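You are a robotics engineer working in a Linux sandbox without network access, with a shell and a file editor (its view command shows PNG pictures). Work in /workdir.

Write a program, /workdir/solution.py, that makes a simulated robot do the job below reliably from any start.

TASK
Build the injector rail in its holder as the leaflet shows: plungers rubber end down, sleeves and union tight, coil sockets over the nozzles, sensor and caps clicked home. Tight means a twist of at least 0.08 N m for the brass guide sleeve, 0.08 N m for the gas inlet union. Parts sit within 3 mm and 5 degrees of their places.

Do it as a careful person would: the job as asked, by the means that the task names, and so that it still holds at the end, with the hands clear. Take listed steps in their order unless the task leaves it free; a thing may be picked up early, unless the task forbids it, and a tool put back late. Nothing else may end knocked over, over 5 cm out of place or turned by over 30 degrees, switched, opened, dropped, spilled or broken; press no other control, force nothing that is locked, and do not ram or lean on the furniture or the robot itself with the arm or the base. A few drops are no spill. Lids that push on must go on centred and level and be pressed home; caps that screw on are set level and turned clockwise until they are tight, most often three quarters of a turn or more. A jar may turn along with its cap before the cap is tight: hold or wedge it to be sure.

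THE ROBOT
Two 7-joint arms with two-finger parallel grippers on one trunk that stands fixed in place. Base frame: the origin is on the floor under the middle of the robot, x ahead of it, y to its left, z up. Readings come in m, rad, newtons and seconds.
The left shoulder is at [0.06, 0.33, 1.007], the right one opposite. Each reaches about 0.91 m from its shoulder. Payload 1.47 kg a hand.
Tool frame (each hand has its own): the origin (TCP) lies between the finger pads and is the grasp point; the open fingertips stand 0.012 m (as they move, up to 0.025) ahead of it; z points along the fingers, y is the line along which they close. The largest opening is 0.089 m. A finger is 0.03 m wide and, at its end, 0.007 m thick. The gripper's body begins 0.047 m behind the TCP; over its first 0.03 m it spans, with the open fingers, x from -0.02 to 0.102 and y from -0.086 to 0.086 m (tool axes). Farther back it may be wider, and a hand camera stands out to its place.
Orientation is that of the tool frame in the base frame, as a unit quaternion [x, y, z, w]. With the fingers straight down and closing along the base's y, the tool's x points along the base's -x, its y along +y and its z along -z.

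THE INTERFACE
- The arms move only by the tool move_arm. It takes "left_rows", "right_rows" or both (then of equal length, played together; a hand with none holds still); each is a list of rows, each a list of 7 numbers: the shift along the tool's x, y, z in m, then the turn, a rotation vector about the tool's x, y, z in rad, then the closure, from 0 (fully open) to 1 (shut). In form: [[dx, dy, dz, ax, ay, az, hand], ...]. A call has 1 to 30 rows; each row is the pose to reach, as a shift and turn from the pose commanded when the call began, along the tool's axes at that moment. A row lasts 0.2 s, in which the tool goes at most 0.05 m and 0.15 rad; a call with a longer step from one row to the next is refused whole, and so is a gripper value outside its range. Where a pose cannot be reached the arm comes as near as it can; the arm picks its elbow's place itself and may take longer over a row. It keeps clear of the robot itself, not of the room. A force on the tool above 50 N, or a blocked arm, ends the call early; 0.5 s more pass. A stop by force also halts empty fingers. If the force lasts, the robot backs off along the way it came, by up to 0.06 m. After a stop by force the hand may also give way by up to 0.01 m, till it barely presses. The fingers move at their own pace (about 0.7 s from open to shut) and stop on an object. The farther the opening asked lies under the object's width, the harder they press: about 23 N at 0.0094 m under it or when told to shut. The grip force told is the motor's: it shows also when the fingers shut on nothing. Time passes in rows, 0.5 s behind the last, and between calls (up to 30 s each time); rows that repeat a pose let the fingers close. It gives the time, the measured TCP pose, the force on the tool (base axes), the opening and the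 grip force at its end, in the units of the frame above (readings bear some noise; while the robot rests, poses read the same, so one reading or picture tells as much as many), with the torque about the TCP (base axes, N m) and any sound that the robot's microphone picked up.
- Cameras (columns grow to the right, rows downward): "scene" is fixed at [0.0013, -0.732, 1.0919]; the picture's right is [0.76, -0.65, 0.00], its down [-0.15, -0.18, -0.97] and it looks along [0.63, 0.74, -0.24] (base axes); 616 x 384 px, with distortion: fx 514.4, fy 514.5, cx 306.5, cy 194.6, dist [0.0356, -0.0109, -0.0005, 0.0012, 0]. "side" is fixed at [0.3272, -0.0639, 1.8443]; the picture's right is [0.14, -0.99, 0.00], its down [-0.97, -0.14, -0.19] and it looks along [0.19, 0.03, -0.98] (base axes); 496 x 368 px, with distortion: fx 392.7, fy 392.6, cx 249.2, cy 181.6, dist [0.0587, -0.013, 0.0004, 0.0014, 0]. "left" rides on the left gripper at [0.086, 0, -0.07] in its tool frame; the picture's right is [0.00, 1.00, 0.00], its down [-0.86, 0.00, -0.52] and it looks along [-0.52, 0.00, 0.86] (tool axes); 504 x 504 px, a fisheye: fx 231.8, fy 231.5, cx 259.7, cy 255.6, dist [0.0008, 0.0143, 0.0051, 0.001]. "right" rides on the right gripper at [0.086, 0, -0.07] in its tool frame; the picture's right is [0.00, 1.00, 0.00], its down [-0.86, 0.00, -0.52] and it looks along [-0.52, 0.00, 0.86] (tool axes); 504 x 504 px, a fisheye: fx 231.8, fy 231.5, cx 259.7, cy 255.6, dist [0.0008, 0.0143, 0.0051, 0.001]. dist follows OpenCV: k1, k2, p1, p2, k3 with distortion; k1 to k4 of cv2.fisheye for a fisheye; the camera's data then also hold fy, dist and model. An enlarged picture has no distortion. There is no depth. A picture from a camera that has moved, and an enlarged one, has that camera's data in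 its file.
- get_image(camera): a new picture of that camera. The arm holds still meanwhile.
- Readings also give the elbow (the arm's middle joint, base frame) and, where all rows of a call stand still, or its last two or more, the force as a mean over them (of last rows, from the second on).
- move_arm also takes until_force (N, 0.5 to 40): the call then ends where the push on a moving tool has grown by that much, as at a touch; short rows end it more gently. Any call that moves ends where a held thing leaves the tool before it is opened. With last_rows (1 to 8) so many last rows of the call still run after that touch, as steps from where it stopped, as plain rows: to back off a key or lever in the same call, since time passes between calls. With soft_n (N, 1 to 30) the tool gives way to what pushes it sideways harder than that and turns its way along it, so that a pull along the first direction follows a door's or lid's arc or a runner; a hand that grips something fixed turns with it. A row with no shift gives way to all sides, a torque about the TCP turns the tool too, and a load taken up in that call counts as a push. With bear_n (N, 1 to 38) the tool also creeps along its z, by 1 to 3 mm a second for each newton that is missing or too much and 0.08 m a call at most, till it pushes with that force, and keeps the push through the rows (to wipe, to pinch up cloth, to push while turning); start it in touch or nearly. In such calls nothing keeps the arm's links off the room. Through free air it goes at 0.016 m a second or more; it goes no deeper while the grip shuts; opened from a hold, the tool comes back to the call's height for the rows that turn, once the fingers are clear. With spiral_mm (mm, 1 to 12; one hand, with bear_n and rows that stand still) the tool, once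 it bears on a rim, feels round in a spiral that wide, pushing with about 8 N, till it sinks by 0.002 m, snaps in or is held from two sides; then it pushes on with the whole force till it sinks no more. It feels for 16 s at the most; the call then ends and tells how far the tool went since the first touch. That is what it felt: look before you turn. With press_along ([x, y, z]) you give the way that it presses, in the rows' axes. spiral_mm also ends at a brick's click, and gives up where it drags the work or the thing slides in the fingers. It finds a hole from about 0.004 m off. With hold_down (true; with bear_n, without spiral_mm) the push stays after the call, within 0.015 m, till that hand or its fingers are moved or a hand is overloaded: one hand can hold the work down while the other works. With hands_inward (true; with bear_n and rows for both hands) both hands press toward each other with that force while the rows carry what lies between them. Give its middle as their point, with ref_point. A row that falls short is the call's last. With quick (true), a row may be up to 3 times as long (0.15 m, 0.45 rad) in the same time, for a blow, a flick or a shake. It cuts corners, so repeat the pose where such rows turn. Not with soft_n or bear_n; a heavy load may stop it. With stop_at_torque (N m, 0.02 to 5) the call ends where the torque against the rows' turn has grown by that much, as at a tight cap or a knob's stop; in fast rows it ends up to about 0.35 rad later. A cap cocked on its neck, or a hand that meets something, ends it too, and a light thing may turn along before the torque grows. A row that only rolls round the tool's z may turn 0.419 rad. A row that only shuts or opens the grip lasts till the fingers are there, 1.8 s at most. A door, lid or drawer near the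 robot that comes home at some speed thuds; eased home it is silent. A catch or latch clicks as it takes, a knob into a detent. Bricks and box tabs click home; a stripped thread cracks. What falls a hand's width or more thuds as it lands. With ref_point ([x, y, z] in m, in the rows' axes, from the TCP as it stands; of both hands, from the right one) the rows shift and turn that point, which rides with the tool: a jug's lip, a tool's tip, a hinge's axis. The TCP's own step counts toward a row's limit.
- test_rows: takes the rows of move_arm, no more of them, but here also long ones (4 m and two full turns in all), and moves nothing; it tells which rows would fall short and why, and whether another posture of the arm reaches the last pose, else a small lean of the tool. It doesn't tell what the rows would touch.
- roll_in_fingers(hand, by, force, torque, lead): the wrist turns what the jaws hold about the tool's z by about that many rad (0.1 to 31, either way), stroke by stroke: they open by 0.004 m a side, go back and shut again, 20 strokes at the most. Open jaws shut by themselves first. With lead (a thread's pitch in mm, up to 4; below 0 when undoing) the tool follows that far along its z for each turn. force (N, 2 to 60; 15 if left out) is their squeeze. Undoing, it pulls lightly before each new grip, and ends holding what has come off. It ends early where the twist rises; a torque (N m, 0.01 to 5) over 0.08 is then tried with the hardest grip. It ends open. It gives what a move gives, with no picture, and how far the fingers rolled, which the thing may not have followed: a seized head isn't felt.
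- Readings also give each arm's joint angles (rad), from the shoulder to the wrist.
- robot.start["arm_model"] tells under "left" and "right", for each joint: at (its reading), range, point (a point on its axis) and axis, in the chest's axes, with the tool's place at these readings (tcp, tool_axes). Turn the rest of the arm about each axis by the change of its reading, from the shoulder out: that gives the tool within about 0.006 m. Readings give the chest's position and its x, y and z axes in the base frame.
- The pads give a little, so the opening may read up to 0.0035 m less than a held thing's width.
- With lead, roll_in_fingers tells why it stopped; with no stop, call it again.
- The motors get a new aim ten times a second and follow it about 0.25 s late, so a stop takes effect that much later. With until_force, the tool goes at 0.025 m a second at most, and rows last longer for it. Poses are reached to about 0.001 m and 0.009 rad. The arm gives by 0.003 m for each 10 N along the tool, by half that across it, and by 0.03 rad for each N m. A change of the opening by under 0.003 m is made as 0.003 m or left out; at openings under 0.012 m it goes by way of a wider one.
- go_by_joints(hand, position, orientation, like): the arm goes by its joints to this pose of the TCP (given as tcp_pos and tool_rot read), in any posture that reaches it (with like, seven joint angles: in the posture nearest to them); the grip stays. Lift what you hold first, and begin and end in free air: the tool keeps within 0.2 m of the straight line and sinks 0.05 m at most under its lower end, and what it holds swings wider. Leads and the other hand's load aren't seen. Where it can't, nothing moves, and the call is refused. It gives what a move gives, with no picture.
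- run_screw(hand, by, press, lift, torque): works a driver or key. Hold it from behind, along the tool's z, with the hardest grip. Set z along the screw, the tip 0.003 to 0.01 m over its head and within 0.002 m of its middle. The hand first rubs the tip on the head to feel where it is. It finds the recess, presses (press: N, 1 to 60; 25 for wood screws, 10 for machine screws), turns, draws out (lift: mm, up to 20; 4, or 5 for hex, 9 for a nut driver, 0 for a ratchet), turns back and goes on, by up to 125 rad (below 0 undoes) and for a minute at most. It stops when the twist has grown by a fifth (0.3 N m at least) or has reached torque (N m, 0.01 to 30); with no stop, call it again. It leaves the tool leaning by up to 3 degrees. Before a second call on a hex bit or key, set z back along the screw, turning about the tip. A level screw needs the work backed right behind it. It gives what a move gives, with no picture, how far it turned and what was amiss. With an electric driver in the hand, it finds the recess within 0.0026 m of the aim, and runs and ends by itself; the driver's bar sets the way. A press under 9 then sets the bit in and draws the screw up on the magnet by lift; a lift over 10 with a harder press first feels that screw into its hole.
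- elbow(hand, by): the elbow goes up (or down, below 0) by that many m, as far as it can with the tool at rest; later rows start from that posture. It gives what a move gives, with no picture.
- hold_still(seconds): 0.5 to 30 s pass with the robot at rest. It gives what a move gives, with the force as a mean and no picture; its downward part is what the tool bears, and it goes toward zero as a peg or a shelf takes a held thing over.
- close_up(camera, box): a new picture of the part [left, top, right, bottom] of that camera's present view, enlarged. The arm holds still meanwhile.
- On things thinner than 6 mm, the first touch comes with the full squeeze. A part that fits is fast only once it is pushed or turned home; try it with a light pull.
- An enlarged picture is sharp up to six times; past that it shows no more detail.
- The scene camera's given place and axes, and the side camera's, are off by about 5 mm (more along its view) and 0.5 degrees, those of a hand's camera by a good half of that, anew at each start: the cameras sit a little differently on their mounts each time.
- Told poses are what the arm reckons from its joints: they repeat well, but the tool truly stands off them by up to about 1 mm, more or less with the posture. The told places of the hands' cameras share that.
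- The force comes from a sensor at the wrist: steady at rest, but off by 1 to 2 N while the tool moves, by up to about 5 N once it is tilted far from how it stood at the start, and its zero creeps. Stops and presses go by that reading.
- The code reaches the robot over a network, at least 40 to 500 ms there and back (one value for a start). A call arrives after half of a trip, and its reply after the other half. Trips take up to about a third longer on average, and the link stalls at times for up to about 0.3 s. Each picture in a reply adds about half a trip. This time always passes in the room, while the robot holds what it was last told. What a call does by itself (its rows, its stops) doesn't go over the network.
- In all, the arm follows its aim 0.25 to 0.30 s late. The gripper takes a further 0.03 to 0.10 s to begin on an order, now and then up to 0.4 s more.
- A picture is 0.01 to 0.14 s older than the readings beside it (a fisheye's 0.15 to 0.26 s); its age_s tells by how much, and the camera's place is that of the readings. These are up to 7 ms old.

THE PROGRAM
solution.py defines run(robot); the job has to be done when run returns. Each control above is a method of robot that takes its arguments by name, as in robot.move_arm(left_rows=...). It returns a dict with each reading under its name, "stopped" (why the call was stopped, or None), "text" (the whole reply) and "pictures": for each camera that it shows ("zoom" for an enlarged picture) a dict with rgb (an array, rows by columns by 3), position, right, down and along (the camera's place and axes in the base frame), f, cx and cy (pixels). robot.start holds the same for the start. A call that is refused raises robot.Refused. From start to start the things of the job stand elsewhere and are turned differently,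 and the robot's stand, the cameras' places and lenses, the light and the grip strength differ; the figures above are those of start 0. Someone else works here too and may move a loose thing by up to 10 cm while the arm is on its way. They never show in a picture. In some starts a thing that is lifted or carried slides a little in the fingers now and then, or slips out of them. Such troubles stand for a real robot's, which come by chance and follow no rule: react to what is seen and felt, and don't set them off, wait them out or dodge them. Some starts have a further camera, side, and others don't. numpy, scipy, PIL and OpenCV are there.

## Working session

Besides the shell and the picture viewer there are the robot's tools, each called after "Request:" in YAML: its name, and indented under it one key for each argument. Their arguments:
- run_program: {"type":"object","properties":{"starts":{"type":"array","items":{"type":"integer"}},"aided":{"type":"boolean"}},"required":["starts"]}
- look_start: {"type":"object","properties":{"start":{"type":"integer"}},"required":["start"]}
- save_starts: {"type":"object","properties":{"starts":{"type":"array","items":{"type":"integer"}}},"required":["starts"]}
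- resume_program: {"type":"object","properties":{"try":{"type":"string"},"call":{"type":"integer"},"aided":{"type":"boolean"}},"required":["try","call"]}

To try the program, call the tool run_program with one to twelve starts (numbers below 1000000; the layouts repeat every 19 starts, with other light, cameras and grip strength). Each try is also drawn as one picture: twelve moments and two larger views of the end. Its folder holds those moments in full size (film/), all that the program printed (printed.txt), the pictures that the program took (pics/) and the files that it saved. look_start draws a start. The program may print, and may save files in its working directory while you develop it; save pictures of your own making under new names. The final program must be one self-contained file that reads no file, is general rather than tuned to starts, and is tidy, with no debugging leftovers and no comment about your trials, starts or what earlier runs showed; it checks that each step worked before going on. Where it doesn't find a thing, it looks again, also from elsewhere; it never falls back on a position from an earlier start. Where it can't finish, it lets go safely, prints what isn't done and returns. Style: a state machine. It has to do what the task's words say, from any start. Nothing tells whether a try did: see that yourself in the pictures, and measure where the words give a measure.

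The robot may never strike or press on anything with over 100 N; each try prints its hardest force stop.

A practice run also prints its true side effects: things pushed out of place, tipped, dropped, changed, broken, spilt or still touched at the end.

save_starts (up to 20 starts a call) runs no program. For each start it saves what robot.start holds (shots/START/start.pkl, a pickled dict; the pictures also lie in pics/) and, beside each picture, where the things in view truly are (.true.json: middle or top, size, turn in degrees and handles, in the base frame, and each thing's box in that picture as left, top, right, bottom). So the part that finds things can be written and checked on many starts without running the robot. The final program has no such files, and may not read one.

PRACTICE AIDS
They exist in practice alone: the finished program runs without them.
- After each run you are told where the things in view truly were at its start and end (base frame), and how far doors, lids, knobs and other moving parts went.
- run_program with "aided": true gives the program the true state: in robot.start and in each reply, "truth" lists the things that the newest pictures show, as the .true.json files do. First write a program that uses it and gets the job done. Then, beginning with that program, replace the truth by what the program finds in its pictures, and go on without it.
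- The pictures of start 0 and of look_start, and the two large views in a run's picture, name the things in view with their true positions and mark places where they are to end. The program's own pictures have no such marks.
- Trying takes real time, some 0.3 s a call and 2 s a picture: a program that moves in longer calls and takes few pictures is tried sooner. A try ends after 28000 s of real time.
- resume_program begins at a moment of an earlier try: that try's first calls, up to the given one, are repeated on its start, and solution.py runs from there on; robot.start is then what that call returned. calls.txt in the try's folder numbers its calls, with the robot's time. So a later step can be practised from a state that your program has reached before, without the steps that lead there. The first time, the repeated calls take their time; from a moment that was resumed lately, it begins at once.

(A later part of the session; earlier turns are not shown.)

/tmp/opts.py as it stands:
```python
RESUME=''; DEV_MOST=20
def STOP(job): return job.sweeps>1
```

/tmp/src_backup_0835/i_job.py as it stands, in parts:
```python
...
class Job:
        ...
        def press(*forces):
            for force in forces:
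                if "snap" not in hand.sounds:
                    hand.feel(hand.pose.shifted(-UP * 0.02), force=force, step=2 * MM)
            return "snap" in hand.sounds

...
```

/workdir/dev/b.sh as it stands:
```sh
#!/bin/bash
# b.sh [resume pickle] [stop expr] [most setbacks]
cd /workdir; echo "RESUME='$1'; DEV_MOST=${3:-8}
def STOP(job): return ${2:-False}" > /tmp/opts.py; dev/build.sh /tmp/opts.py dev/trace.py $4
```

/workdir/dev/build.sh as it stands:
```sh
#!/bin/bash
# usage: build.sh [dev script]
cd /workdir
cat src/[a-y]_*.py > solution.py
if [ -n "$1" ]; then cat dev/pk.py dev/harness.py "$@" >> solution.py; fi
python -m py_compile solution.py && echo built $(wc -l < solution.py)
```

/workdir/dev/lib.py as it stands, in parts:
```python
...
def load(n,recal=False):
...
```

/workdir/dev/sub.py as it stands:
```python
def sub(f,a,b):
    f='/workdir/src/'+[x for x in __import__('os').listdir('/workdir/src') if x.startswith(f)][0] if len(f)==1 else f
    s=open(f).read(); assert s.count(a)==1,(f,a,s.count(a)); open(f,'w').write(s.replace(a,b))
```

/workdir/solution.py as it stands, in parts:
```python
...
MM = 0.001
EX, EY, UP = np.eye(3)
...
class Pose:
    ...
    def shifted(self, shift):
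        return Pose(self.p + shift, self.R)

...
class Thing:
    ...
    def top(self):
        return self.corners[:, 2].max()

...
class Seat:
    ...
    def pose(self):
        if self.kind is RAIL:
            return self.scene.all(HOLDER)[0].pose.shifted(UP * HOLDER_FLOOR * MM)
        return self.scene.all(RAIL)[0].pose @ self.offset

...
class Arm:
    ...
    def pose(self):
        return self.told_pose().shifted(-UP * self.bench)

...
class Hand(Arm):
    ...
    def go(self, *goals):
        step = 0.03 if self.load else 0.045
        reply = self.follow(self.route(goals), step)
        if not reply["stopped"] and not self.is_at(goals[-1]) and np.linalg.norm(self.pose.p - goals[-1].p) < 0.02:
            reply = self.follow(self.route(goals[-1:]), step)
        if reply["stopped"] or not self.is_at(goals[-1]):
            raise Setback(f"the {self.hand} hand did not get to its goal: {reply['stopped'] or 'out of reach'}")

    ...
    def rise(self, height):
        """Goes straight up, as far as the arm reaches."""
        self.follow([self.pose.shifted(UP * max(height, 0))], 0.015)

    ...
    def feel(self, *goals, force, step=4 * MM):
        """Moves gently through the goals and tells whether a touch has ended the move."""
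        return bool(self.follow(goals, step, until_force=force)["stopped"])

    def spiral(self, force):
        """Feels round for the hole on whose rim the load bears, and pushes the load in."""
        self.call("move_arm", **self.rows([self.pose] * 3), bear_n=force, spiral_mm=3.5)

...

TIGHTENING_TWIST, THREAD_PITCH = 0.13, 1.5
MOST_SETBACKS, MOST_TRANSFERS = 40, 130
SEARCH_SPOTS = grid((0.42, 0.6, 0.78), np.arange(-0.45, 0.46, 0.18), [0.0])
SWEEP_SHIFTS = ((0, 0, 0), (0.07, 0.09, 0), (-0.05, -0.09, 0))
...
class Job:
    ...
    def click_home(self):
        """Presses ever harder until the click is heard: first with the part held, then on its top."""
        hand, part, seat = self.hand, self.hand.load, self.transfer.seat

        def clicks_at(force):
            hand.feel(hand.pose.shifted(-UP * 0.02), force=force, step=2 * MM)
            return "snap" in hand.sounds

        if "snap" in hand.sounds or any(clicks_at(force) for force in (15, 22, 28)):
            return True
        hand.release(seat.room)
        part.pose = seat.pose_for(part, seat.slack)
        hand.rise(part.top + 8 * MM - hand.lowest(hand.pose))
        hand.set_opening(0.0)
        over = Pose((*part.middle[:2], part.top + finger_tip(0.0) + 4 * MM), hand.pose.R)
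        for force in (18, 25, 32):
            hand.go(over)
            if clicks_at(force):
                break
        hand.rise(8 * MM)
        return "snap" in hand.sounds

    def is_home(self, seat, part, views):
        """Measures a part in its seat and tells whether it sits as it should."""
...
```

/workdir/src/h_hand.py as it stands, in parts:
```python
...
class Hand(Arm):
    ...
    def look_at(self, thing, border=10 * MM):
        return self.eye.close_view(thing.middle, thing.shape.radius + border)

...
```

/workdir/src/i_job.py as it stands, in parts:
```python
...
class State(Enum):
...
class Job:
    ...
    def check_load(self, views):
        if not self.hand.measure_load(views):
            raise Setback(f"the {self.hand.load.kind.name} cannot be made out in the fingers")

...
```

```bash
cd /workdir; ls runs/040_start115 | grep -v jpg | grep -v pkl; grep -n -E "^(41[3-7]) " -A3 runs/040_start115/calls.log | cut -c1-900 | head -40; echo; grep -n -E "^(60[2-6]) " -A3 runs/040_start113/calls.log | cut -c1-900 | head -40
```

```text
calls.log
calls.txt
film
film.png
pics
printed.txt
solution.py
trace.txt
278:413 move_arm {'right_rows': 13, 'until_force': 15} | time: 1171.3 ; left_tcp_pos: [0.2998, 0.5202, 1.0612] ; left_tool_rot: [-0.606, 0.795, 0.0, 0.0] ; left_wrist_force: [0.5, 0.4, 0.0] ; left_wrist_torque: [-0.05, 0.08, -0.01] ; left_width: 0.0343 ; left_finger_force: 0.1 ; left_joint angles: [-0.611, -0.593, -0.044, 2.304, -0.024, 1.429, -2.484] ; left_elbow: [-0.04, 0.2629, 1.2789] ; right_tcp_pos: [0.6364, 0.0538, 0.8076] ; right_tool_rot: [0.336, 0.942, 0.004, -0.004] ; right_wrist_force: [0.3, -0.3, 0.5] ; right_wrist_torque: [0.01, 0.1, 0.0] ; right_width: 0.0195 ; right_finger_force: 28.3 ; right_joint angles: [0.284, 1.061, 0.59, 1.002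, -0.534, 1.208, -1.653] ; right_elbow: [0.318, -0.2242, 1.112] ; right joints allow a turn about the tool's z of: [5.061, -1.396] ; chest position: [-0.0001, 0.0, 1.0068] ; chest axes: [[1.0, 0.0, 0.0], [0.0, 1.0, 0.0], [0.0, 0.0, 1.0]] ; stop
279:414 move_arm {'right_rows': 13, 'until_force': 22} | time: 1174.2 ; left_tcp_pos: [0.2998, 0.5203, 1.0612] ; left_tool_rot: [-0.606, 0.795, 0.0, 0.0] ; left_wrist_force: [0.5, 0.3, -0.2] ; left_wrist_torque: [-0.03, 0.07, -0.01] ; left_width: 0.0343 ; left_finger_force: 0.0 ; left_joint angles: [-0.611, -0.593, -0.044, 2.304, -0.024, 1.429, -2.484] ; left_elbow: [-0.04, 0.2629, 1.2789] ; right_tcp_pos: [0.6367, 0.0538, 0.8075] ; right_tool_rot: [0.336, 0.942, 0.005, -0.003] ; right_wrist_force: [0.5, -0.6, 0.6] ; right_wrist_torque: [0.06, 0.07, 0.01] ; right_width: 0.0195 ; right_finger_force: 28.1 ; right_joint angles: [0.286, 1.061, 0.586, 1.002, -0.531, 1.208, -1.655] ; right_elbow: [0.318, -0.2242, 1.112] ; right joints allow a turn about the tool's z of: [5.061, -1.396] ; chest position: [-0.0001, 0.0, 1.0068] ; chest axes: [[1.0, 0.0, 0.0], [0.0, 1.0, 0.0], [0.0, 0.0, 1.0]] ; 
280:415 move_arm {'right_rows': 13, 'until_force': 28} | time: 1177.9 ; left_tcp_pos: [0.2992, 0.52, 1.0617] ; left_tool_rot: [-0.606, 0.795, -0.001, 0.001] ; left_wrist_force: [0.6, 0.3, -0.2] ; left_mean force: [0.54, 0.29, -0.11] ; left_wrist_torque: [-0.04, 0.09, -0.01] ; left_width: 0.0343 ; left_finger_force: 0.1 ; left_joint angles: [-0.611, -0.593, -0.044, 2.304, -0.024, 1.429, -2.484] ; left_elbow: [-0.04, 0.2629, 1.2789] ; right_tcp_pos: [0.6366, 0.0538, 0.8032] ; right_tool_rot: [0.337, 0.941, 0.005, -0.003] ; right_wrist_force: [-10.5, -8.5, 22.7] ; right_mean force: [-10.46, -8.48, 22.6] ; right_wrist_torque: [-0.23, 0.4, -0.02] ; right_width: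 0.0195 ; right_finger_force: 27.5 ; right_joint angles: [0.286, 1.068, 0.583, 1.004, -0.532, 1.199, -1.653] ; right_elbow: [0.3178, -0.2237, 1.1099] ; right joints allow a turn about the tool's z of: [5.061, -1.571] ; chest position: [
281:416 move_arm {'right_rows': 1} | time: 1179.8 ; left_tcp_pos: [0.2998, 0.5201, 1.0612] ; left_tool_rot: [-0.606, 0.795, 0.0, 0.0] ; left_wrist_force: [0.6, 0.1, -0.2] ; left_mean force: [0.58, 0.21, -0.18] ; left_wrist_torque: [-0.01, 0.1, -0.01] ; left_width: 0.0343 ; left_finger_force: 0.0 ; left_joint angles: [-0.611, -0.593, -0.044, 2.304, -0.024, 1.429, -2.484] ; left_elbow: [-0.04, 0.2629, 1.2789] ; right_tcp_pos: [0.6365, 0.0537, 0.803] ; right_tool_rot: [0.336, 0.942, 0.004, -0.004] ; right_wrist_force: [0.7, -0.1, -0.5] ; right_mean force: [0.45, -0.19, -0.16] ; right_wrist_torque: [0.03, 0.08, -0.01] ; right_width: 0.0264 ; right_finger_force: 0.1 ; right_joint angles: [0.286, 1.065, 0.581, 1.007, -0.531, 1.199, -1.653] ; right_elbow: [0.3178, -0.2237, 1.1099] ; right joints allow a turn about the tool's z of: [5.061, -1.396] ; chest position: [-0.0, -0.0001, 1.0068] ; ches
282:417 move_arm {'right_rows': 5} | time: 1181.9 ; left_tcp_pos: [0.2998, 0.5201, 1.0612] ; left_tool_rot: [-0.606, 0.795, 0.0, 0.0] ; left_wrist_force: [0.5, 0.1, -0.2] ; left_mean force: [0.56, 0.2, -0.17] ; left_wrist_torque: [-0.02, 0.08, -0.01] ; left_width: 0.0343 ; left_finger_force: 0.2 ; left_joint angles: [-0.611, -0.593, -0.044, 2.304, -0.024, 1.429, -2.484] ; left_elbow: [-0.04, 0.2629, 1.2789] ; right_tcp_pos: [0.6365, 0.0536, 0.8238] ; right_tool_rot: [0.336, 0.942, 0.004, -0.004] ; right_wrist_force: [0.6, -0.3, -0.7] ; right_mean force: [0.54, -0.27, -0.49] ; right_wrist_torque: [0.05, 0.07, 0.0] ; right_width: 0.0264 ; right_finger_force: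 0.1 ; right_joint angles: [0.288, 1.04, 0.586, 0.99, -0.518, 1.237, -1.66] ; right_elbow: [0.3149, -0.2241, 1.1182] ; right joints allow a turn about the tool's z of: [5.061, -1.396] ; chest position: [-0.0, -0.0001, 1.0068] ; chest ax
283-419 test_rows {'right_rows': 5} | every row is in reach
284-420 move_arm {'right_rows': 24} | time: 1190.4 ; left_tcp_pos: [0.2998, 0.5202, 1.0612] ; left_tool_rot: [-0.606, 0.795, 0.0, 0.0] ; left_wrist_force: [0.6, 0.3, -0.1] ; left_mean force: [0.56, 0.22, -0.1] ; left_wrist_torque: [-0.04, 0.09, -0.02] ; left_width: 0.0343 ; left_finger_force: 0.0 ; left_joint angles: [-0.611, -0.593, -0.045, 2.304, -0.024, 1.429, -2.484] ; left_elbow: [-0.04, 0.2629, 1.2789] ; right_tcp_pos: [0.6748, -0.3846, 0.8014] ; right_tool_rot: [0.985, 0.174, 0.0, 0.0] ; right_wrist_force: [0.7, -0.2, -0.4] ; right_mean force: [1.11, -0.08, -0.7] ; right_wrist_torque: [0.04, 0.09, -0.01] ; right_width: 0.0264 ; right_finger_force: 0.1 ; right_joint angles: [-0.243, 0.689, 0.195, 1.564, -0.159, 0.902, -0.342] ; right_elbow: [0.2821, -0.3751, 1.2001] ; right joints allow a turn about the tool's z of: [4.014, -3.142] ; chest position: [-0.0, -0.0001, 1.0068] ; chest 
285-422 move_arm {'right_rows': 10, 'until_force': 6} | time: 1194.3 ; left_tcp_pos: [0.2998, 0.5201, 1.0612] ; left_tool_rot: [-0.606, 0.795, 0.0, 0.0] ; left_wrist_force: [0.6, 0.1, -0.1] ; left_mean force: [0.57, 0.21, -0.14] ; left_wrist_torque: [0.0, 0.1, -0.01] ; left_width: 0.0343 ; left_finger_force: 0.0 ; left_joint angles: [-0.611, -0.593, -0.045, 2.304, -0.024, 1.429, -2.484] ; left_elbow: [-0.04, 0.2629, 1.2789] ; right_tcp_pos: [0.6746, -0.385, 0.7664] ; right_tool_rot: [0.984, 0.178, 0.001, 0.0] ; right_wrist_force: [0.3, 0.0, -0.5] ; right_mean force: [0.34, -0.02, -0.58] ; right_wrist_torque: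 [0.01, 0.03, -0.02] ; right_width: 0.0264 ; right_finger_force: 0.1 ; right_joint angles: [-0.239, 0.749, 0.185, 1.573, -0.169, 0.834, -0.346] ; right_elbow: [0.2929, -0.377, 1.1861] ; right joints allow a turn about the tool's z of: [4.014, -3.142] ; chest position: [-0.0, -0.0001, 

406:602 move_arm {'left_rows': 13, 'until_force': 15} | time: 1426.5 ; left_tcp_pos: [0.6356, 0.0698, 0.8483] ; left_tool_rot: [0.961, -0.278, 0.01, 0.002] ; left_wrist_force: [-2.1, 0.9, 1.1] ; left_wrist_torque: [-0.05, 0.1, -0.01] ; left_width: 0.0196 ; left_finger_force: 28.1 ; left_joint angles: [0.284, 0.658, 0.183, 1.477, -0.133, 0.998, -0.063] ; left_elbow: [0.268, 0.259, 1.2071] ; right_tcp_pos: [0.2998, -0.5198, 1.0602] ; right_tool_rot: [0.605, 0.797, -0.001, 0.001] ; right_wrist_force: [-0.4, 0.4, -0.3] ; right_wrist_torque: [-0.08, -0.09, 0.02] ; right_width: 0.0326 ; right_finger_force: 0.0 ; right_joint angles: [-0.611, -0.593, -0.044, 2.307, -0.026, 1.426, -2.485] ; right_elbow: [-0.04, -0.263, 1.279] ; left joints allow a turn about the tool's z of: [3.316, -3.491] ; chest position: [-0.0001, -0.0, 1.0069] ; chest axes: [[1.0, 0.0, 0.0001], [0.0, 1.0, 0.0], [-0.0001, 0.0
407:603 move_arm {'left_rows': 13, 'until_force': 22} | time: 1429.9 ; left_tcp_pos: [0.6389, 0.0693, 0.8443] ; left_tool_rot: [0.961, -0.277, 0.018, 0.003] ; left_wrist_force: [-7.5, 4.0, 20.9] ; left_mean force: [-7.26, 3.91, 20.8] ; left_wrist_torque: [-0.07, 0.21, 0.02] ; left_width: 0.0196 ; left_finger_force: 27.9 ; left_joint angles: [0.284, 0.665, 0.183, 1.482, -0.134, 0.972, -0.063] ; left_elbow: [0.2699, 0.2589, 1.2061] ; right_tcp_pos: [0.2994, -0.5199, 1.0605] ; right_tool_rot: [0.605, 0.797, -0.001, 0.001] ; right_wrist_force: [-0.5, 0.5, -0.2] ; right_mean force: [-0.41, 0.37, -0.24] ; right_wrist_torque: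 [-0.08, -0.1, 0.02] ; right_width: 0.0326 ; right_finger_force: 0.1 ; right_joint angles: [-0.611, -0.593, -0.044, 2.307, -0.026, 1.426, -2.485] ; right_elbow: [-0.04, -0.263, 1.279] ; left joints allow a turn about the tool's z of: [3.316, -3.491] ; chest position: [-0.00
408:604 move_arm {'left_rows': 13, 'until_force': 28} | time: 1432.8 ; left_tcp_pos: [0.6395, 0.0692, 0.8442] ; left_tool_rot: [0.96, -0.279, 0.014, 0.007] ; left_wrist_force: [-4.6, 1.5, 3.4] ; left_wrist_torque: [-0.09, 0.17, -0.01] ; left_width: 0.0196 ; left_finger_force: 28.1 ; left_joint angles: [0.279, 0.668, 0.187, 1.473, -0.127, 0.981, -0.072] ; left_elbow: [0.2711, 0.259, 1.205] ; right_tcp_pos: [0.2999, -0.52, 1.0604] ; right_tool_rot: [0.605, 0.797, -0.001, 0.001] ; right_wrist_force: [0.0, 0.7, -0.3] ; right_wrist_torque: [-0.12, -0.04, 0.02] ; right_width: 0.0326 ; right_finger_force: 0.0 ; right_joint angles: [-0.611, -0.593, -0.044, 2.307, -0.026, 1.428, -2.485] ; right_elbow: [-0.04, -0.263, 1.279] ; left joints allow a turn about the tool's z of: [3.316, -3.491] ; chest position: [-0.0001, 0.0, 1.0068] ; chest axes: [[1.0, 0.0, 0.0001], [0.0, 1.0, 0.0], [-0.0001, 0.0, 1
409:605 move_arm {'left_rows': 1} | time: 1434.8 ; left_tcp_pos: [0.6393, 0.0692, 0.8445] ; left_tool_rot: [0.96, -0.279, 0.016, 0.006] ; left_wrist_force: [0.2, 0.2, 0.2] ; left_mean force: [-0.36, 0.3, 0.34] ; left_wrist_torque: [-0.05, 0.05, 0.0] ; left_width: 0.0266 ; left_finger_force: 0.1 ; left_joint angles: [0.279, 0.665, 0.187, 1.48, -0.129, 0.974, -0.07] ; left_elbow: [0.2699, 0.2599, 1.2059] ; right_tcp_pos: [0.2998, -0.5201, 1.0601] ; right_tool_rot: [0.605, 0.797, -0.001, 0.001] ; right_wrist_force: [-0.2, 0.7, -0.2] ; right_mean force: [-0.14, 0.61, -0.26] ; right_wrist_torque: [-0.11, -0.05, 0.02] ; right_width: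 0.0326 ; right_finger_force: 0.0 ; right_joint angles: [-0.611, -0.593, -0.044, 2.307, -0.026, 1.426, -2.485] ; right_elbow: [-0.04, -0.263, 1.279] ; left joints allow a turn about the tool's z of: [3.316, -3.491] ; chest position: [0.0002, -0.0002, 1.0069] ; chest
410:606 move_arm {'left_rows': 4} | time: 1436.4 ; left_tcp_pos: [0.6402, 0.0688, 0.865] ; left_tool_rot: [0.96, -0.279, 0.016, 0.006] ; left_wrist_force: [0.0, 0.2, 0.2] ; left_mean force: [-0.04, 0.32, 0.26] ; left_wrist_torque: [-0.05, 0.02, -0.01] ; left_width: 0.0266 ; left_finger_force: 0.1 ; left_joint angles: [0.279, 0.642, 0.188, 1.456, -0.124, 1.021, -0.073] ; left_elbow: [0.2657, 0.261, 1.2109] ; right_tcp_pos: [0.2998, -0.5201, 1.0601] ; right_tool_rot: [0.605, 0.797, -0.001, 0.001] ; right_wrist_force: [-0.2, 0.6, -0.2] ; right_mean force: [-0.16, 0.61, -0.28] ; right_wrist_torque: [-0.11, -0.06, 0.02] ; right_width: 0.0326 ; right_finger_force: 0.0 ; right_joint angles: [-0.611, -0.593, -0.044, 2.307, -0.026, 1.426, -2.485] ; right_elbow: [-0.04, -0.263, 1.279] ; left joints allow a turn about the tool's z of: [3.316, -3.491] ; chest position: [0.0002, -0.0002, 1.0069] ; ch
411-607 move_arm {'left_rows': 1} | time: 1437.6 ; left_tcp_pos: [0.6402, 0.0688, 0.8651] ; left_tool_rot: [0.96, -0.279, 0.016, 0.006] ; left_wrist_force: [0.1, 0.3, 0.3] ; left_mean force: [0.02, 0.3, 0.19] ; left_wrist_torque: [-0.06, 0.03, -0.01] ; left_width: 0.0 ; left_finger_force: 22.8 ; left_joint angles: [0.279, 0.642, 0.188, 1.456, -0.124, 1.021, -0.073] ; left_elbow: [0.2657, 0.261, 1.2109] ; right_tcp_pos: [0.2998, -0.5201, 1.0601] ; right_tool_rot: [0.605, 0.797, -0.001, 0.001] ; right_wrist_force: [-0.1, 0.5, -0.2] ; right_mean force: [-0.14, 0.59, -0.28] ; right_wrist_torque: [-0.08, -0.04, 0.02] ; right_width: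 0.0326 ; right_finger_force: 0.1 ; right_joint angles: [-0.611, -0.593, -0.044, 2.307, -0.026, 1.426, -2.485] ; right_elbow: [-0.04, -0.263, 1.279] ; left joints allow a turn about the tool's z of: [3.316, -3.491] ; chest position: [0.0002, -0.0002, 1.0069] ; chest
412-608 move_arm {'left_rows': 3} | time: 1439.0 ; left_tcp_pos: [0.6346, 0.0702, 0.8612] ; left_tool_rot: [0.96, -0.279, 0.016, 0.006] ; left_wrist_force: [0.1, 0.3, 0.2] ; left_mean force: [0.12, 0.33, 0.22] ; left_wrist_torque: [-0.05, 0.04, -0.01] ; left_width: 0.0 ; left_finger_force: 23.0 ; left_joint angles: [0.278, 0.628, 0.19, 1.491, -0.124, 1.0, -0.072] ; left_elbow: [0.2632, 0.2619, 1.2139] ; right_tcp_pos: [0.2998, -0.5201, 1.0601] ; right_tool_rot: [0.605, 0.797, -0.001, 0.001] ; right_wrist_force: [-0.2, 0.6, -0.2] ; right_mean force: [-0.15, 0.59, -0.29] ; right_wrist_torque: [-0.1, -0.05, 0.02] ; right_width: 0.0326 ; right_finger_force: 0.1 ; right_joint angles: [-0.611, -0.593, -0.044, 2.307, -0.026, 1.426, -2.485] ; right_elbow: [-0.04, -0.263, 1.279] ; left joints allow a turn about the tool's z of: [3.316, -3.491] ; chest position: [0.0002, -0.0002, 1.0069] ; chest a
413-609 move_arm {'left_rows': 13, 'until_force': 18} | time: 1442.0 ; left_tcp_pos: [0.6352, 0.0699, 0.8552] ; left_tool_rot: [0.96, -0.279, 0.016, 0.006] ; left_wrist_force: [-0.1, 0.4, 0.7] ; left_wrist_torque: [-0.05, 0.04, -0.01] ; left_width: 0.0 ; left_finger_force: 22.8 ; left_joint angles: [0.278, 0.637, 0.188, 1.494, -0.124, 0.99, -0.07] ; left_elbow: [0.2649, 0.2611, 1.2119] ; right_tcp_pos: [0.2998, -0.5201, 1.0601] ; right_tool_rot: [0.605, 0.797, -0.001, 0.001] ; right_wrist_force: [-0.4, 0.4, -0.4] ; right_wrist_torque: [-0.07, -0.07, 0.02] ; right_width: 0.0326 ; right_finger_force: 0.1 ; right_joint angles: [-0.611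, -0.593, -0.044, 2.307, -0.026, 1.426, -2.485] ; right_elbow: [-0.04, -0.263, 1.279] ; left joints allow a turn about the tool's z of: [3.316, -3.491] ; chest position: [0.0002, -0.0002, 1.0069] ; chest axes: [[1.0, 0.0, 0.0], [0.0, 1.0, 0.0], [0.0, 0.0, 1.0]]
```

```bash
cd /workdir; cp -r src /tmp/src_backup_1000; python - <<'E'
exec(open('dev/sub.py').read())
sub('i','''        """Presses ever harder until the click is heard: first with the part held, then on its top."""
        hand, part, seat = self.hand, self.hand.load, self.transfer.seat

        def clicks_at(force):
            hand.feel(hand.pose.shifted(-UP * 0.02), force=force, step=2 * MM)
            return "snap" in hand.sounds

        if "snap" in hand.sounds or any(clicks_at(force) for force in (15, 22, 28)):
            return True
''','''        """Presses ever harder until the click is heard: with the part held, unless it is cocked, then on its top."""
        hand, part, seat = self.hand, self.hand.load, self.transfer.seat
        for force in (15, 22, 28):
            if hand.clicked or part.tilt > COCKED or not hand.press(force):
                break
        if hand.clicked:
            return True
''')
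sub('i','''            hand.go(over)
            if clicks_at(force):
                break
        hand.rise(8 * MM)
        return "snap" in hand.sounds
''','''            hand.go(over)
            hand.press(force)
            if hand.clicked:
                break
        hand.rise(8 * MM)
        return hand.clicked
''')
sub('i','''TIGHTENING_TWIST, THREAD_PITCH = 0.13, 1.5
''','''TIGHTENING_TWIST, THREAD_PITCH = 0.13, 1.5
COCKED = np.radians(10)
''')
sub('h','''    def spiral(self, force):''','''    def press(self, force):
        """Presses straight down and tells whether that force was reached, after which the hand eases off."""
        return self.feel(self.pose.shifted(-UP * 0.02), force=force, step=2 * MM)

    @property
    def clicked(self):
        """Whether a click was heard since the hand went down to its part."""
        return "snap" in self.sounds

    def spiral(self, force):''')
E
dev/b.sh /workdir/runs/040_start113/ck597.pkl "job.state is State.APPROACH and job.robot.n>612"; wc -l solution.py
```

```text
built 2346
2346 solution.py
```

Request:
resume_program:
  try: "040_start113"
  call: 597

```text
start 113: the program ran to its end; ended at 1473 s after 28 calls; force stops 0; side effects: none; picture: runs/041_start113/film.png
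truly, at the start (base frame, m): injector rail middle [0.403, -0.028, 0.755], turned -99.0 degrees; injector plunger middle [0.531, 0.327, 0.758], turned -95.0 degrees; injector coil middle [0.602, 0.3, 0.755], turned 151.0 degrees; injector plunger middle [0.76, 0.313, 0.768], turned -95.0 degrees; injector coil middle [0.549, 0.159, 0.755], turned -161.0 degrees; injector plunger middle [0.756, 0.277, 0.768], turned -95.0 degrees; injector coil middle [0.542, -0.335, 0.755], turned 14.0 degrees; injector plunger middle [0.677, 0.232, 0.758], turned -128.0 degrees; injector coil middle [0.564, -0.182, 0.755], turned -46.0 degrees; brass guide sleeve middle [0.564, -0.113, 0.75], turned -77.0 degrees; coil retaining cap middle [0.614, 0.362, 0.746], turned 105.0 degrees; brass guide sleeve middle [0.729, 0.132, 0.75], turned 46.0 degrees; coil retaining cap middle [0.542, 0.078, 0.746], turned -92.0 degrees; brass guide sleeve middle [0.572, -0.42, 0.75], turned 8.0 degrees; coil retaining cap middle [0.482, -0.109, 0.746], turned -96.0 degrees; brass guide sleeve middle [0.739, 0.015, 0.75], turned -61.0 degrees
truly, at the end (base frame, m): injector rail middle [0.626, 0.049, 0.763], turned -90.0 degrees; injector plunger middle [0.635, -0.014, 0.78], turned -103.0 degrees; injector coil middle [0.629, 0.113, 0.802], turned -89.0 degrees; injector plunger middle [0.635, 0.028, 0.78], turned -103.0 degrees; injector coil middle [0.629, 0.028, 0.802], turned -89.0 degrees; injector plunger middle [0.635, 0.071, 0.78], turned -98.0 degrees; injector coil middle [0.629, 0.07, 0.802], turned -89.0 degrees; injector plunger middle [0.635, 0.113, 0.78], turned -124.0 degrees; injector coil middle [0.629, -0.013, 0.802], turned -89.0 degrees; brass guide sleeve middle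 [0.635, -0.014, 0.799], turned 104.0 degrees; coil retaining cap middle [0.609, 0.371, 0.746], turned 100.0 degrees; brass guide sleeve middle [0.635, 0.07, 0.799], turned -135.0 degrees; coil retaining cap middle [0.635, 0.112, 0.824], turned -95.0 degrees; brass guide sleeve middle [0.635, 0.028, 0.799], turned -47.0 degrees; coil retaining cap middle [0.635, 0.028, 0.824], turned -99.0 degrees; brass guide sleeve middle [0.635, 0.112, 0.799], turned 60.0 degrees
dev stop
real 44 s, cpu 3 s
```

```bash
cd /workdir; cut -c1-260 runs/041_start113/trace.txt
```

```text
INSERT call 597 t 1416 real 0
     598 move_arm {'until_force': 5} TOUCH w20.0 [0.1 0.5 0.2] [ 0.73 -0.44  5.22] [ 0.02 -0.63 -0.  ]
    measure cap load share 0.86 n 1 first 0.86 d [-0.06 -0.09 -0.97] [-0.06 -4.59  0.01]
     600 move_arm {'bear_n': 8, 'spiral_mm': 3.5} the left tool went since the first touch: [0.0009, 0.0004, -0.0055] w19.6 [-4.1  5.2  9.1] [ 1.98  0.37 -0.19] [ 2.87  3.13 -0.  ]
    measure cap load share 0.83 n 1 first 0.83 d [ 0.49  0.05 -1.04] [ 0.01 -3.96  0.  ]
FASTEN call 601 t 1436 real 20
     602 move_arm {'until_force': 15} heard: snap TOUCH w19.6 [-3.5  1.8  2.8] [ 1.64 -0.13 -1.8 ] [ 4.7   6.55 -0.  ]
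     603 move_arm {}  w26.6 [0.1 0.3 0.1] 
     604 move_arm {}  w26.6 [0.2 0.4 0. ] 
VERIFY call 604 t 1442 real 25
    work share 0.83 [ 0.03 -0.23 -0.33] [-0.   -0.   -0.01]
    measure cap  share 0.88 n 1 first 0.88 d [-0.75  0.31  0.61] [-0.02 -0.06  1.29]
PLAN call 605 t 1442 real 26
APPROACH call 605 t 1442 real 26 cap [ 0.48 -0.11  0.01] tilt 0 left jaws 0 lean 0 open 33.8 -> cap C
    measure cap  share 0.90 n 1 first 0.90 d [-0.44 -0.19 -0.2 ] [-0.    0.    1.52]
GRASP call 608 t 1447 real 28
    measure cap  share 0.83 n 1 first 0.83 d [ 0.28 -0.03 -0.19] [-0.   -0.01  0.23]
ALIGN call 612 t 1454 real 30
    measure cap load share 0.83 n 1 first 0.83 d [-0.62  0.23  0.42] [ 0.01 -0.62 -0.01]
    work share 0.86 [-0.26  0.15  0.22] [-0.   -0.   -0.01]
    measure cap load share 0.84 n 1 first 0.84 d [-0.2   0.34  0.29] [ 0.04 -0.15 -0.  ]
    work share 0.82 [ 0.28 -0.18 -0.11] [-0.   -0.   -0.02]
INSERT call 617 t 1460 real 34
     618 move_arm {'until_force': 5} TOUCH w20.0 [0.2 0.2 0.1] [0.63 0.32 4.37] [ 0.08  0.16 -0.  ]
    measure cap load share 0.85 n 1 first 0.85 d [-0.   -0.2  -1.08] [-0.02 -3.45  0.  ]
     620 move_arm {'bear_n': 8, 'spiral_mm': 3.5} the left tool went since the first touch: [-0.0018, 0.0005, -0.0042] stopped in row 3 (left hand): it sank and bears again, or is held from two sides; the commanded pose is now the measured one w20.0 [-0.5  0.5
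    measure cap load share 0.83 n 1 first 0.83 d [ 0.29 -0.11 -0.02] [-0.01 -5.59 -0.  ]
FASTEN call 621 t 1467 real 40
     622 move_arm {'until_force': 15} heard: snap TOUCH w20.0 [-0.2 -0.2 -1. ] [-0.66  0.59 -1.75] [ 3.8  7.2 -0. ]
     623 move_arm {}  w26.6 [0.2 0.2 0.1] 
     624 move_arm {}  w26.6 [0.2 0.2 0. ] 
VERIFY call 624 t 1473 real 43
    work share 0.84 [-0.53 -0.08 -0.35] [-0.   -0.    0.02]
    measure cap  share 0.90 n 1 first 0.90 d [-0.82 -0.26  0.5 ] [-0.   -0.17 -0.44]
PLAN call 625 t 1473 real 44
!! dev stop
!! real 44 s, cpu 3 s
```

```bash
cd /workdir; cat > /tmp/hack.py <<'E'
def HACK(job):
    h=job.hand; h.load.pose=h.pose@h.hold
    job.check_load([h.look_at(h.load)]); job.state=State.FASTEN
E
dev/b.sh /workdir/runs/040_start113/ck597.pkl "job.state is State.APPROACH" 8 /tmp/hack.py
```

```text
built 2349
```

Request:
resume_program:
  try: "040_start113"
  call: 600

```text
start 113: the program ran to its end; ended at 1442 s after 12 calls; force stops 0; side effects: none; picture: runs/042_start113/film.png
truly, at the start (base frame, m): injector rail middle [0.403, -0.028, 0.755], turned -99.0 degrees; injector plunger middle [0.531, 0.327, 0.758], turned -95.0 degrees; injector coil middle [0.602, 0.3, 0.755], turned 151.0 degrees; injector plunger middle [0.76, 0.313, 0.768], turned -95.0 degrees; injector coil middle [0.549, 0.159, 0.755], turned -161.0 degrees; injector plunger middle [0.756, 0.277, 0.768], turned -95.0 degrees; injector coil middle [0.542, -0.335, 0.755], turned 14.0 degrees; injector plunger middle [0.677, 0.232, 0.758], turned -128.0 degrees; injector coil middle [0.564, -0.182, 0.755], turned -46.0 degrees; brass guide sleeve middle [0.564, -0.113, 0.75], turned -77.0 degrees; coil retaining cap middle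 [0.614, 0.362, 0.746], turned 105.0 degrees; brass guide sleeve middle [0.729, 0.132, 0.75], turned 46.0 degrees; coil retaining cap middle [0.542, 0.078, 0.746], turned -92.0 degrees; brass guide sleeve middle [0.572, -0.42, 0.75], turned 8.0 degrees; coil retaining cap middle [0.482, -0.109, 0.746], turned -96.0 degrees; brass guide sleeve middle [0.739, 0.015, 0.75], turned -61.0 degrees
truly, at the end (base frame, m): injector rail middle [0.626, 0.049, 0.763], turned -90.0 degrees; injector coil middle [0.629, 0.113, 0.802], turned -89.0 degrees; injector coil middle [0.629, 0.028, 0.802], turned -89.0 degrees; injector coil middle [0.629, 0.07, 0.802], turned -89.0 degrees; injector coil middle [0.629, -0.013, 0.802], turned -89.0 degrees; brass guide sleeve middle [0.635, -0.014, 0.799], turned 104.0 degrees; coil retaining cap middle [0.609, 0.371, 0.746], turned 100.0 degrees; brass guide sleeve middle [0.635, 0.07, 0.799], turned -135.0 degrees; coil retaining cap middle [0.635, 0.112, 0.824], turned -95.0 degrees; brass guide sleeve middle [0.635, 0.028, 0.799], turned -47.0 degrees; coil retaining cap middle [0.482, -0.109, 0.746], turned -96.0 degrees; brass guide sleeve middle [0.635, 0.112, 0.799], turned 61.0 degrees; coil retaining cap middle [0.635, 0.07, 0.824], turned 129.0 degrees; gas inlet union middle [0.635, -0.056, 0.793], turned 75.0 degrees; blue rail sensor middle [0.635, 0.154, 0.786], turned -119.0 degrees; injector leaflet middle [0.899, -0.016, 0.873], turned -82.0 degrees
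dev stop
real 11 s, cpu 2 s
```

```bash
cd /workdir; cut -c1-260 runs/042_start113/trace.txt
```

```text
    measure cap load share 0.80 n 9 first 0.58 d [ 0.71  0.04 -1.13] [ -0.08 -18.94  -0.02]
FASTEN call 598 t 1424 real 1
     599 move_arm {}  w26.6 [0.3 0.3 0.2] 
     600 move_arm {}  w26.6 [0.1 0.4 0.3] 
     601 move_arm {}  w0.0 [0.2 0.3 0.3] 
     602 move_arm {}  w0.0 [0.  0.3 0.3] 
     603 move_arm {'until_force': 18} TOUCH w0.0 [0.1 0.3 0.5] 
     604 move_arm {}  w0.0 [0.2 0.3 0.1] 
     605 move_arm {'until_force': 25} heard: snap w0.0 [-7.9  4.1 19.9] 
     606 move_arm {}  w0.0 [-2.2  1.1  8.8] 
     607 move_arm {}  w26.6 [0.2 0.3 0.1] 
     608 move_arm {}  w26.6 [0.1 0.3 0.2] 
VERIFY call 608 t 1442 real 10
    work share 0.82 [-0.11 -0.   -0.61] [-0.   -0.    0.04]
    measure cap  share 0.87 n 1 first 0.87 d [-0.62 -0.02  0.76] [-0.05 -0.18 -1.21]
PLAN call 609 t 1442 real 11
!! dev stop
!! real 11 s, cpu 2 s
```

```bash
cd /workdir; grep -E "^60[2-8] " runs/042_start113/calls.log | sed -E 's/^([0-9]+ [a-z_]+ \{[^}]*\}).*(left_tcp_pos: [^;]*);.*(left_wrist_force: [^;]*);.*chest axes: [^;]*(.*)$/\1 \2 \3 \4/' | cut -c1-520
```

```text
602 move_arm {'left_rows': 3} left_tcp_pos: [0.6344, 0.0698, 0.8617]  left_wrist_force: [0.0, 0.3, 0.3]  
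603 move_arm {'left_rows': 13, 'until_force': 18} left_tcp_pos: [0.6349, 0.07, 0.8593]  left_wrist_force: [0.1, 0.3, 0.5]  ; stopped in row 10 (left hand): the force on the tool changed by as much as was asked; the commanded pose now lies on the row's line, as far along as the tool got
604 move_arm {'left_rows': 3} left_tcp_pos: [0.6339, 0.0698, 0.8605]  left_wrist_force: [0.2, 0.3, 0.1]  
605 move_arm {'left_rows': 13, 'until_force': 25} left_tcp_pos: [0.6346, 0.0694, 0.8546]  left_wrist_force: [-7.9, 4.1, 19.9]  ; heard: snap
606 move_arm {'left_rows': 3} left_tcp_pos: [0.6347, 0.0694, 0.8547]  left_wrist_force: [-2.2, 1.1, 8.8]  
607 move_arm {'left_rows': 1} left_tcp_pos: [0.6345, 0.0696, 0.8545]  left_wrist_force: [0.2, 0.3, 0.1]  
608 move_arm {'left_rows': 3} left_tcp_pos: [0.6342, 0.0702, 0.8632]  left_wrist_force: [0.1, 0.3, 0.2]  
```

```bash
cd /workdir; python - <<'E'
exec(open('dev/sub.py').read())
sub('i','''            if hand.clicked or part.tilt > COCKED or not hand.press(force):
                break
''','''            if not hand.clicked and part.tilt < COCKED:
                hand.press(force)
''')
sub('i','''            hand.go(over)
            hand.press(force)
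            if hand.clicked:
                break
''','''            if not hand.clicked:
                hand.go(over)
                hand.press(force)
''')
sub('h','''        """Presses straight down and tells whether that force was reached, after which the hand eases off."""
        return self.feel(self.pose.shifted(-UP * 0.02), force=force, step=2 * MM)
''','''        """Presses straight down with up to this force, and eases off again."""
        deepest = self.pose.shifted(-UP * 0.02)
        if not self.feel(deepest, force=force, step=2 * MM):
            self.rise(self.pose.p[2] - deepest.p[2])
''')
E
dev/b.sh /workdir/runs/040_start113/ck597.pkl "job.state is State.APPROACH" 8 /tmp/hack.py
```

```text
built 2350
```

Request:
resume_program:
  try: "040_start113"
  call: 600

```text
start 113: the program ran to its end; ended at 1443 s after 13 calls; force stops 0; side effects: none; picture: runs/043_start113/film.png
truly, at the start (base frame, m): injector rail middle [0.403, -0.028, 0.755], turned -99.0 degrees; injector plunger middle [0.531, 0.327, 0.758], turned -95.0 degrees; injector coil middle [0.602, 0.3, 0.755], turned 151.0 degrees; injector plunger middle [0.76, 0.313, 0.768], turned -95.0 degrees; injector coil middle [0.549, 0.159, 0.755], turned -161.0 degrees; injector plunger middle [0.756, 0.277, 0.768], turned -95.0 degrees; injector coil middle [0.542, -0.335, 0.755], turned 14.0 degrees; injector plunger middle [0.677, 0.232, 0.758], turned -128.0 degrees; injector coil middle [0.564, -0.182, 0.755], turned -46.0 degrees; brass guide sleeve middle [0.564, -0.113, 0.75], turned -77.0 degrees; coil retaining cap middle [0.614, 0.362, 0.746], turned 105.0 degrees; brass guide sleeve middle [0.729, 0.132, 0.75], turned 46.0 degrees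; coil retaining cap middle [0.542, 0.078, 0.746], turned -92.0 degrees; brass guide sleeve middle [0.572, -0.42, 0.75], turned 8.0 degrees; coil retaining cap middle [0.482, -0.109, 0.746], turned -96.0 degrees; brass guide sleeve middle [0.739, 0.015, 0.75], turned -61.0 degrees
truly, at the end (base frame, m): injector rail middle [0.626, 0.049, 0.763], turned -90.0 degrees; injector coil middle [0.629, 0.113, 0.802], turned -89.0 degrees; injector coil middle [0.629, 0.028, 0.802], turned -89.0 degrees; injector coil middle [0.629, 0.07, 0.802], turned -89.0 degrees; injector coil middle [0.629, -0.013, 0.802], turned -89.0 degrees; brass guide sleeve middle [0.635, -0.014, 0.799], turned 104.0 degrees; coil retaining cap middle [0.609, 0.371, 0.746], turned 100.0 degrees; brass guide sleeve middle [0.635, 0.07, 0.799], turned -135.0 degrees; coil retaining cap middle [0.635, 0.112, 0.824], turned -95.0 degrees; brass guide sleeve middle [0.635, 0.028, 0.799], turned -47.0 degrees; coil retaining cap middle [0.482, -0.109, 0.746], turned -96.0 degrees; brass guide sleeve middle [0.635, 0.112, 0.799], turned 61.0 degrees; coil retaining cap middle [0.635, 0.07, 0.824], turned 130.0 degrees; gas inlet union middle [0.635, -0.056, 0.793], turned 75.0 degrees; blue rail sensor middle [0.635, 0.154, 0.786], turned -119.0 degrees; injector leaflet middle [0.899, -0.016, 0.873], turned -82.0 degrees
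dev stop
real 13 s, cpu 2 s
```

```bash
cd /workdir; cut -c1-260 runs/043_start113/trace.txt; cat src/[a-z]_*.py > solution.py; cp solution.py /tmp/final_v2.py; python -m pyflakes solution.py 2>/dev/null; python -c "import ast;ast.parse(open('solution.py').read())"; awk 'length>120' solution.py | wc -l; grep -n -i -E "open\(|pickle|imwrite|debug|trial|start [0-9]|runs/" solution.py
```

```text
    measure cap load share 0.80 n 9 first 0.58 d [ 0.71  0.04 -1.13] [ -0.08 -18.94  -0.02]
FASTEN call 598 t 1424 real 1
     599 move_arm {}  w26.6 [0.3 0.3 0.2] 
     600 move_arm {}  w26.6 [0.2 0.3 0.2] 
     601 move_arm {}  w0.0 [0.2 0.2 0.3] 
     602 move_arm {}  w0.0 [0.  0.4 0.2] 
     603 move_arm {'until_force': 18} TOUCH w0.0 [-0.1  0.4  0.7] 
     604 move_arm {}  w0.0 [0.3 0.3 0.1] 
     605 move_arm {'until_force': 25} heard: snap w0.0 [-8.   5.2 19.7] 
     606 move_arm {}  w0.0 [0.1 0.4 0.6] 
     607 move_arm {}  w0.0 [0.2 0.4 0.2] 
     608 move_arm {}  w26.6 [0.1 0.3 0.1] 
     609 move_arm {}  w26.6 [0.3 0.3 0. ] 
VERIFY call 609 t 1443 real 12
    work share 0.82 [-0.21 -0.14 -0.44] [-0.01 -0.    0.02]
    measure cap  share 0.89 n 1 first 0.89 d [-0.78 -0.04  0.67] [-0.06 -0.09 -0.25]
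PLAN call 610 t 1443 real 13
!! dev stop
!! real 13 s, cpu 2 s
0
920:            trials = grid(*[np.linspace(-0.75, 0.75, 9) * reach] * 2) @ np.c_[axes.T[loosest], np.zeros((2, 3))]
921:            change = trials[np.argmax(support(trials, reach / 8).max(2) @ lengths)]
```

```bash
cd /workdir; cat src/a_geometry.py | head -60; cat src/z_run.py; cat dev/ends.py
```

```text
"""Builds the four-cylinder injector rail in its holder, step by step as the leaflet shows.

The hand cameras are calibrated against the bench, every thing is found by colour and then measured by
fitting its edges, and a state machine takes each part from where it rests to its seat.
Lengths are in m, except in the drawings of the shapes, which are in mm.
"""
from contextlib import suppress
from dataclasses import dataclass
from enum import Enum, auto
from functools import cached_property, lru_cache
from itertools import islice

import cv2
import numpy as np
from scipy.optimize import least_squares
from scipy.spatial import ConvexHull, cKDTree
from scipy.spatial.transform import Rotation

MM = 0.001
EX, EY, UP = np.eye(3)
HANDS = ("left", "right")


# ---------------------------------------------------------------- poses

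def turn(vector):
    return Rotation.from_rotvec(vector).as_matrix()


def turn_vector(matrix):
    return Rotation.from_matrix(matrix).as_rotvec()


def unit(vector):
    return vector / np.maximum(np.linalg.norm(vector, axis=-1, keepdims=True), 1e-12)


def level(angle):
    """The level direction at this angle from the base's x."""
    return np.array([np.cos(angle), np.sin(angle), 0.0])


def heading(vector):
    return float(np.arctan2(vector[1], vector[0]))


def angle_between(a, b):
    return float(np.arccos(np.clip(unit(a) @ unit(b), -1, 1)))


def grid(*axes):
    """Every combination of the given values, one to a row."""
    return np.stack(np.meshgrid(*axes, indexing="ij"), -1).reshape(-1, len(axes))


def shortest_turn(a, b):
    """The smallest rotation that takes direction a to direction b."""
    return turn(unit(np.cross(a, b)) * angle_between(a, b))




def run(robot):
    job = Job(robot)
    while job.state is not State.DONE:
        job.advance()
import sys,glob,cv2,numpy as np
ds=sorted(glob.glob('runs/%s_*'%sys.argv[1]))
ims=[]
for d in ds:
    fs=sorted(glob.glob(d+'/pics/*zoom.png'),key=lambda f:int(f.split('/')[-1].split('_')[0]))[-3:]
    m=cv2.imread(fs[int(sys.argv[2])]); m=cv2.resize(m,(430,430),interpolation=cv2.INTER_AREA); cv2.putText(m,d.split('_')[-1],(4,18),0,0.6,(0,255,255),2); ims.append(m)
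ims+=[ims[0]*0]*(-len(ims)%4)
cv2.imwrite('pics/t.png',np.vstack([np.hstack(ims[i:i+4]) for i in range(0,len(ims),4)])); print(len(ds))
```

```bash
cd /workdir; grep -n "trials" src/*.py; sed -i 's/\btrials\b/nudges/g' src/e_vision.py; sed -n '/nudges =/,+2p' src/e_vision.py; cat src/[a-z]_*.py > solution.py; cp solution.py /tmp/final_v2.py; grep -c trials solution.py; python -c "import solution"; wc -l solution.py
```

```text
src/e_vision.py:73:            trials = grid(*[np.linspace(-0.75, 0.75, 9) * reach] * 2) @ np.c_[axes.T[loosest], np.zeros((2, 3))]
src/e_vision.py:74:            change = trials[np.argmax(support(trials, reach / 8).max(2) @ lengths)]
            nudges = grid(*[np.linspace(-0.75, 0.75, 9) * reach] * 2) @ np.c_[axes.T[loosest], np.zeros((2, 3))]
            change = nudges[np.argmax(support(nudges, reach / 8).max(2) @ lengths)]
        strayed = np.linalg.solve(freedoms, np.r_[thing.middle - expected.middle,
0
2226 solution.py
```

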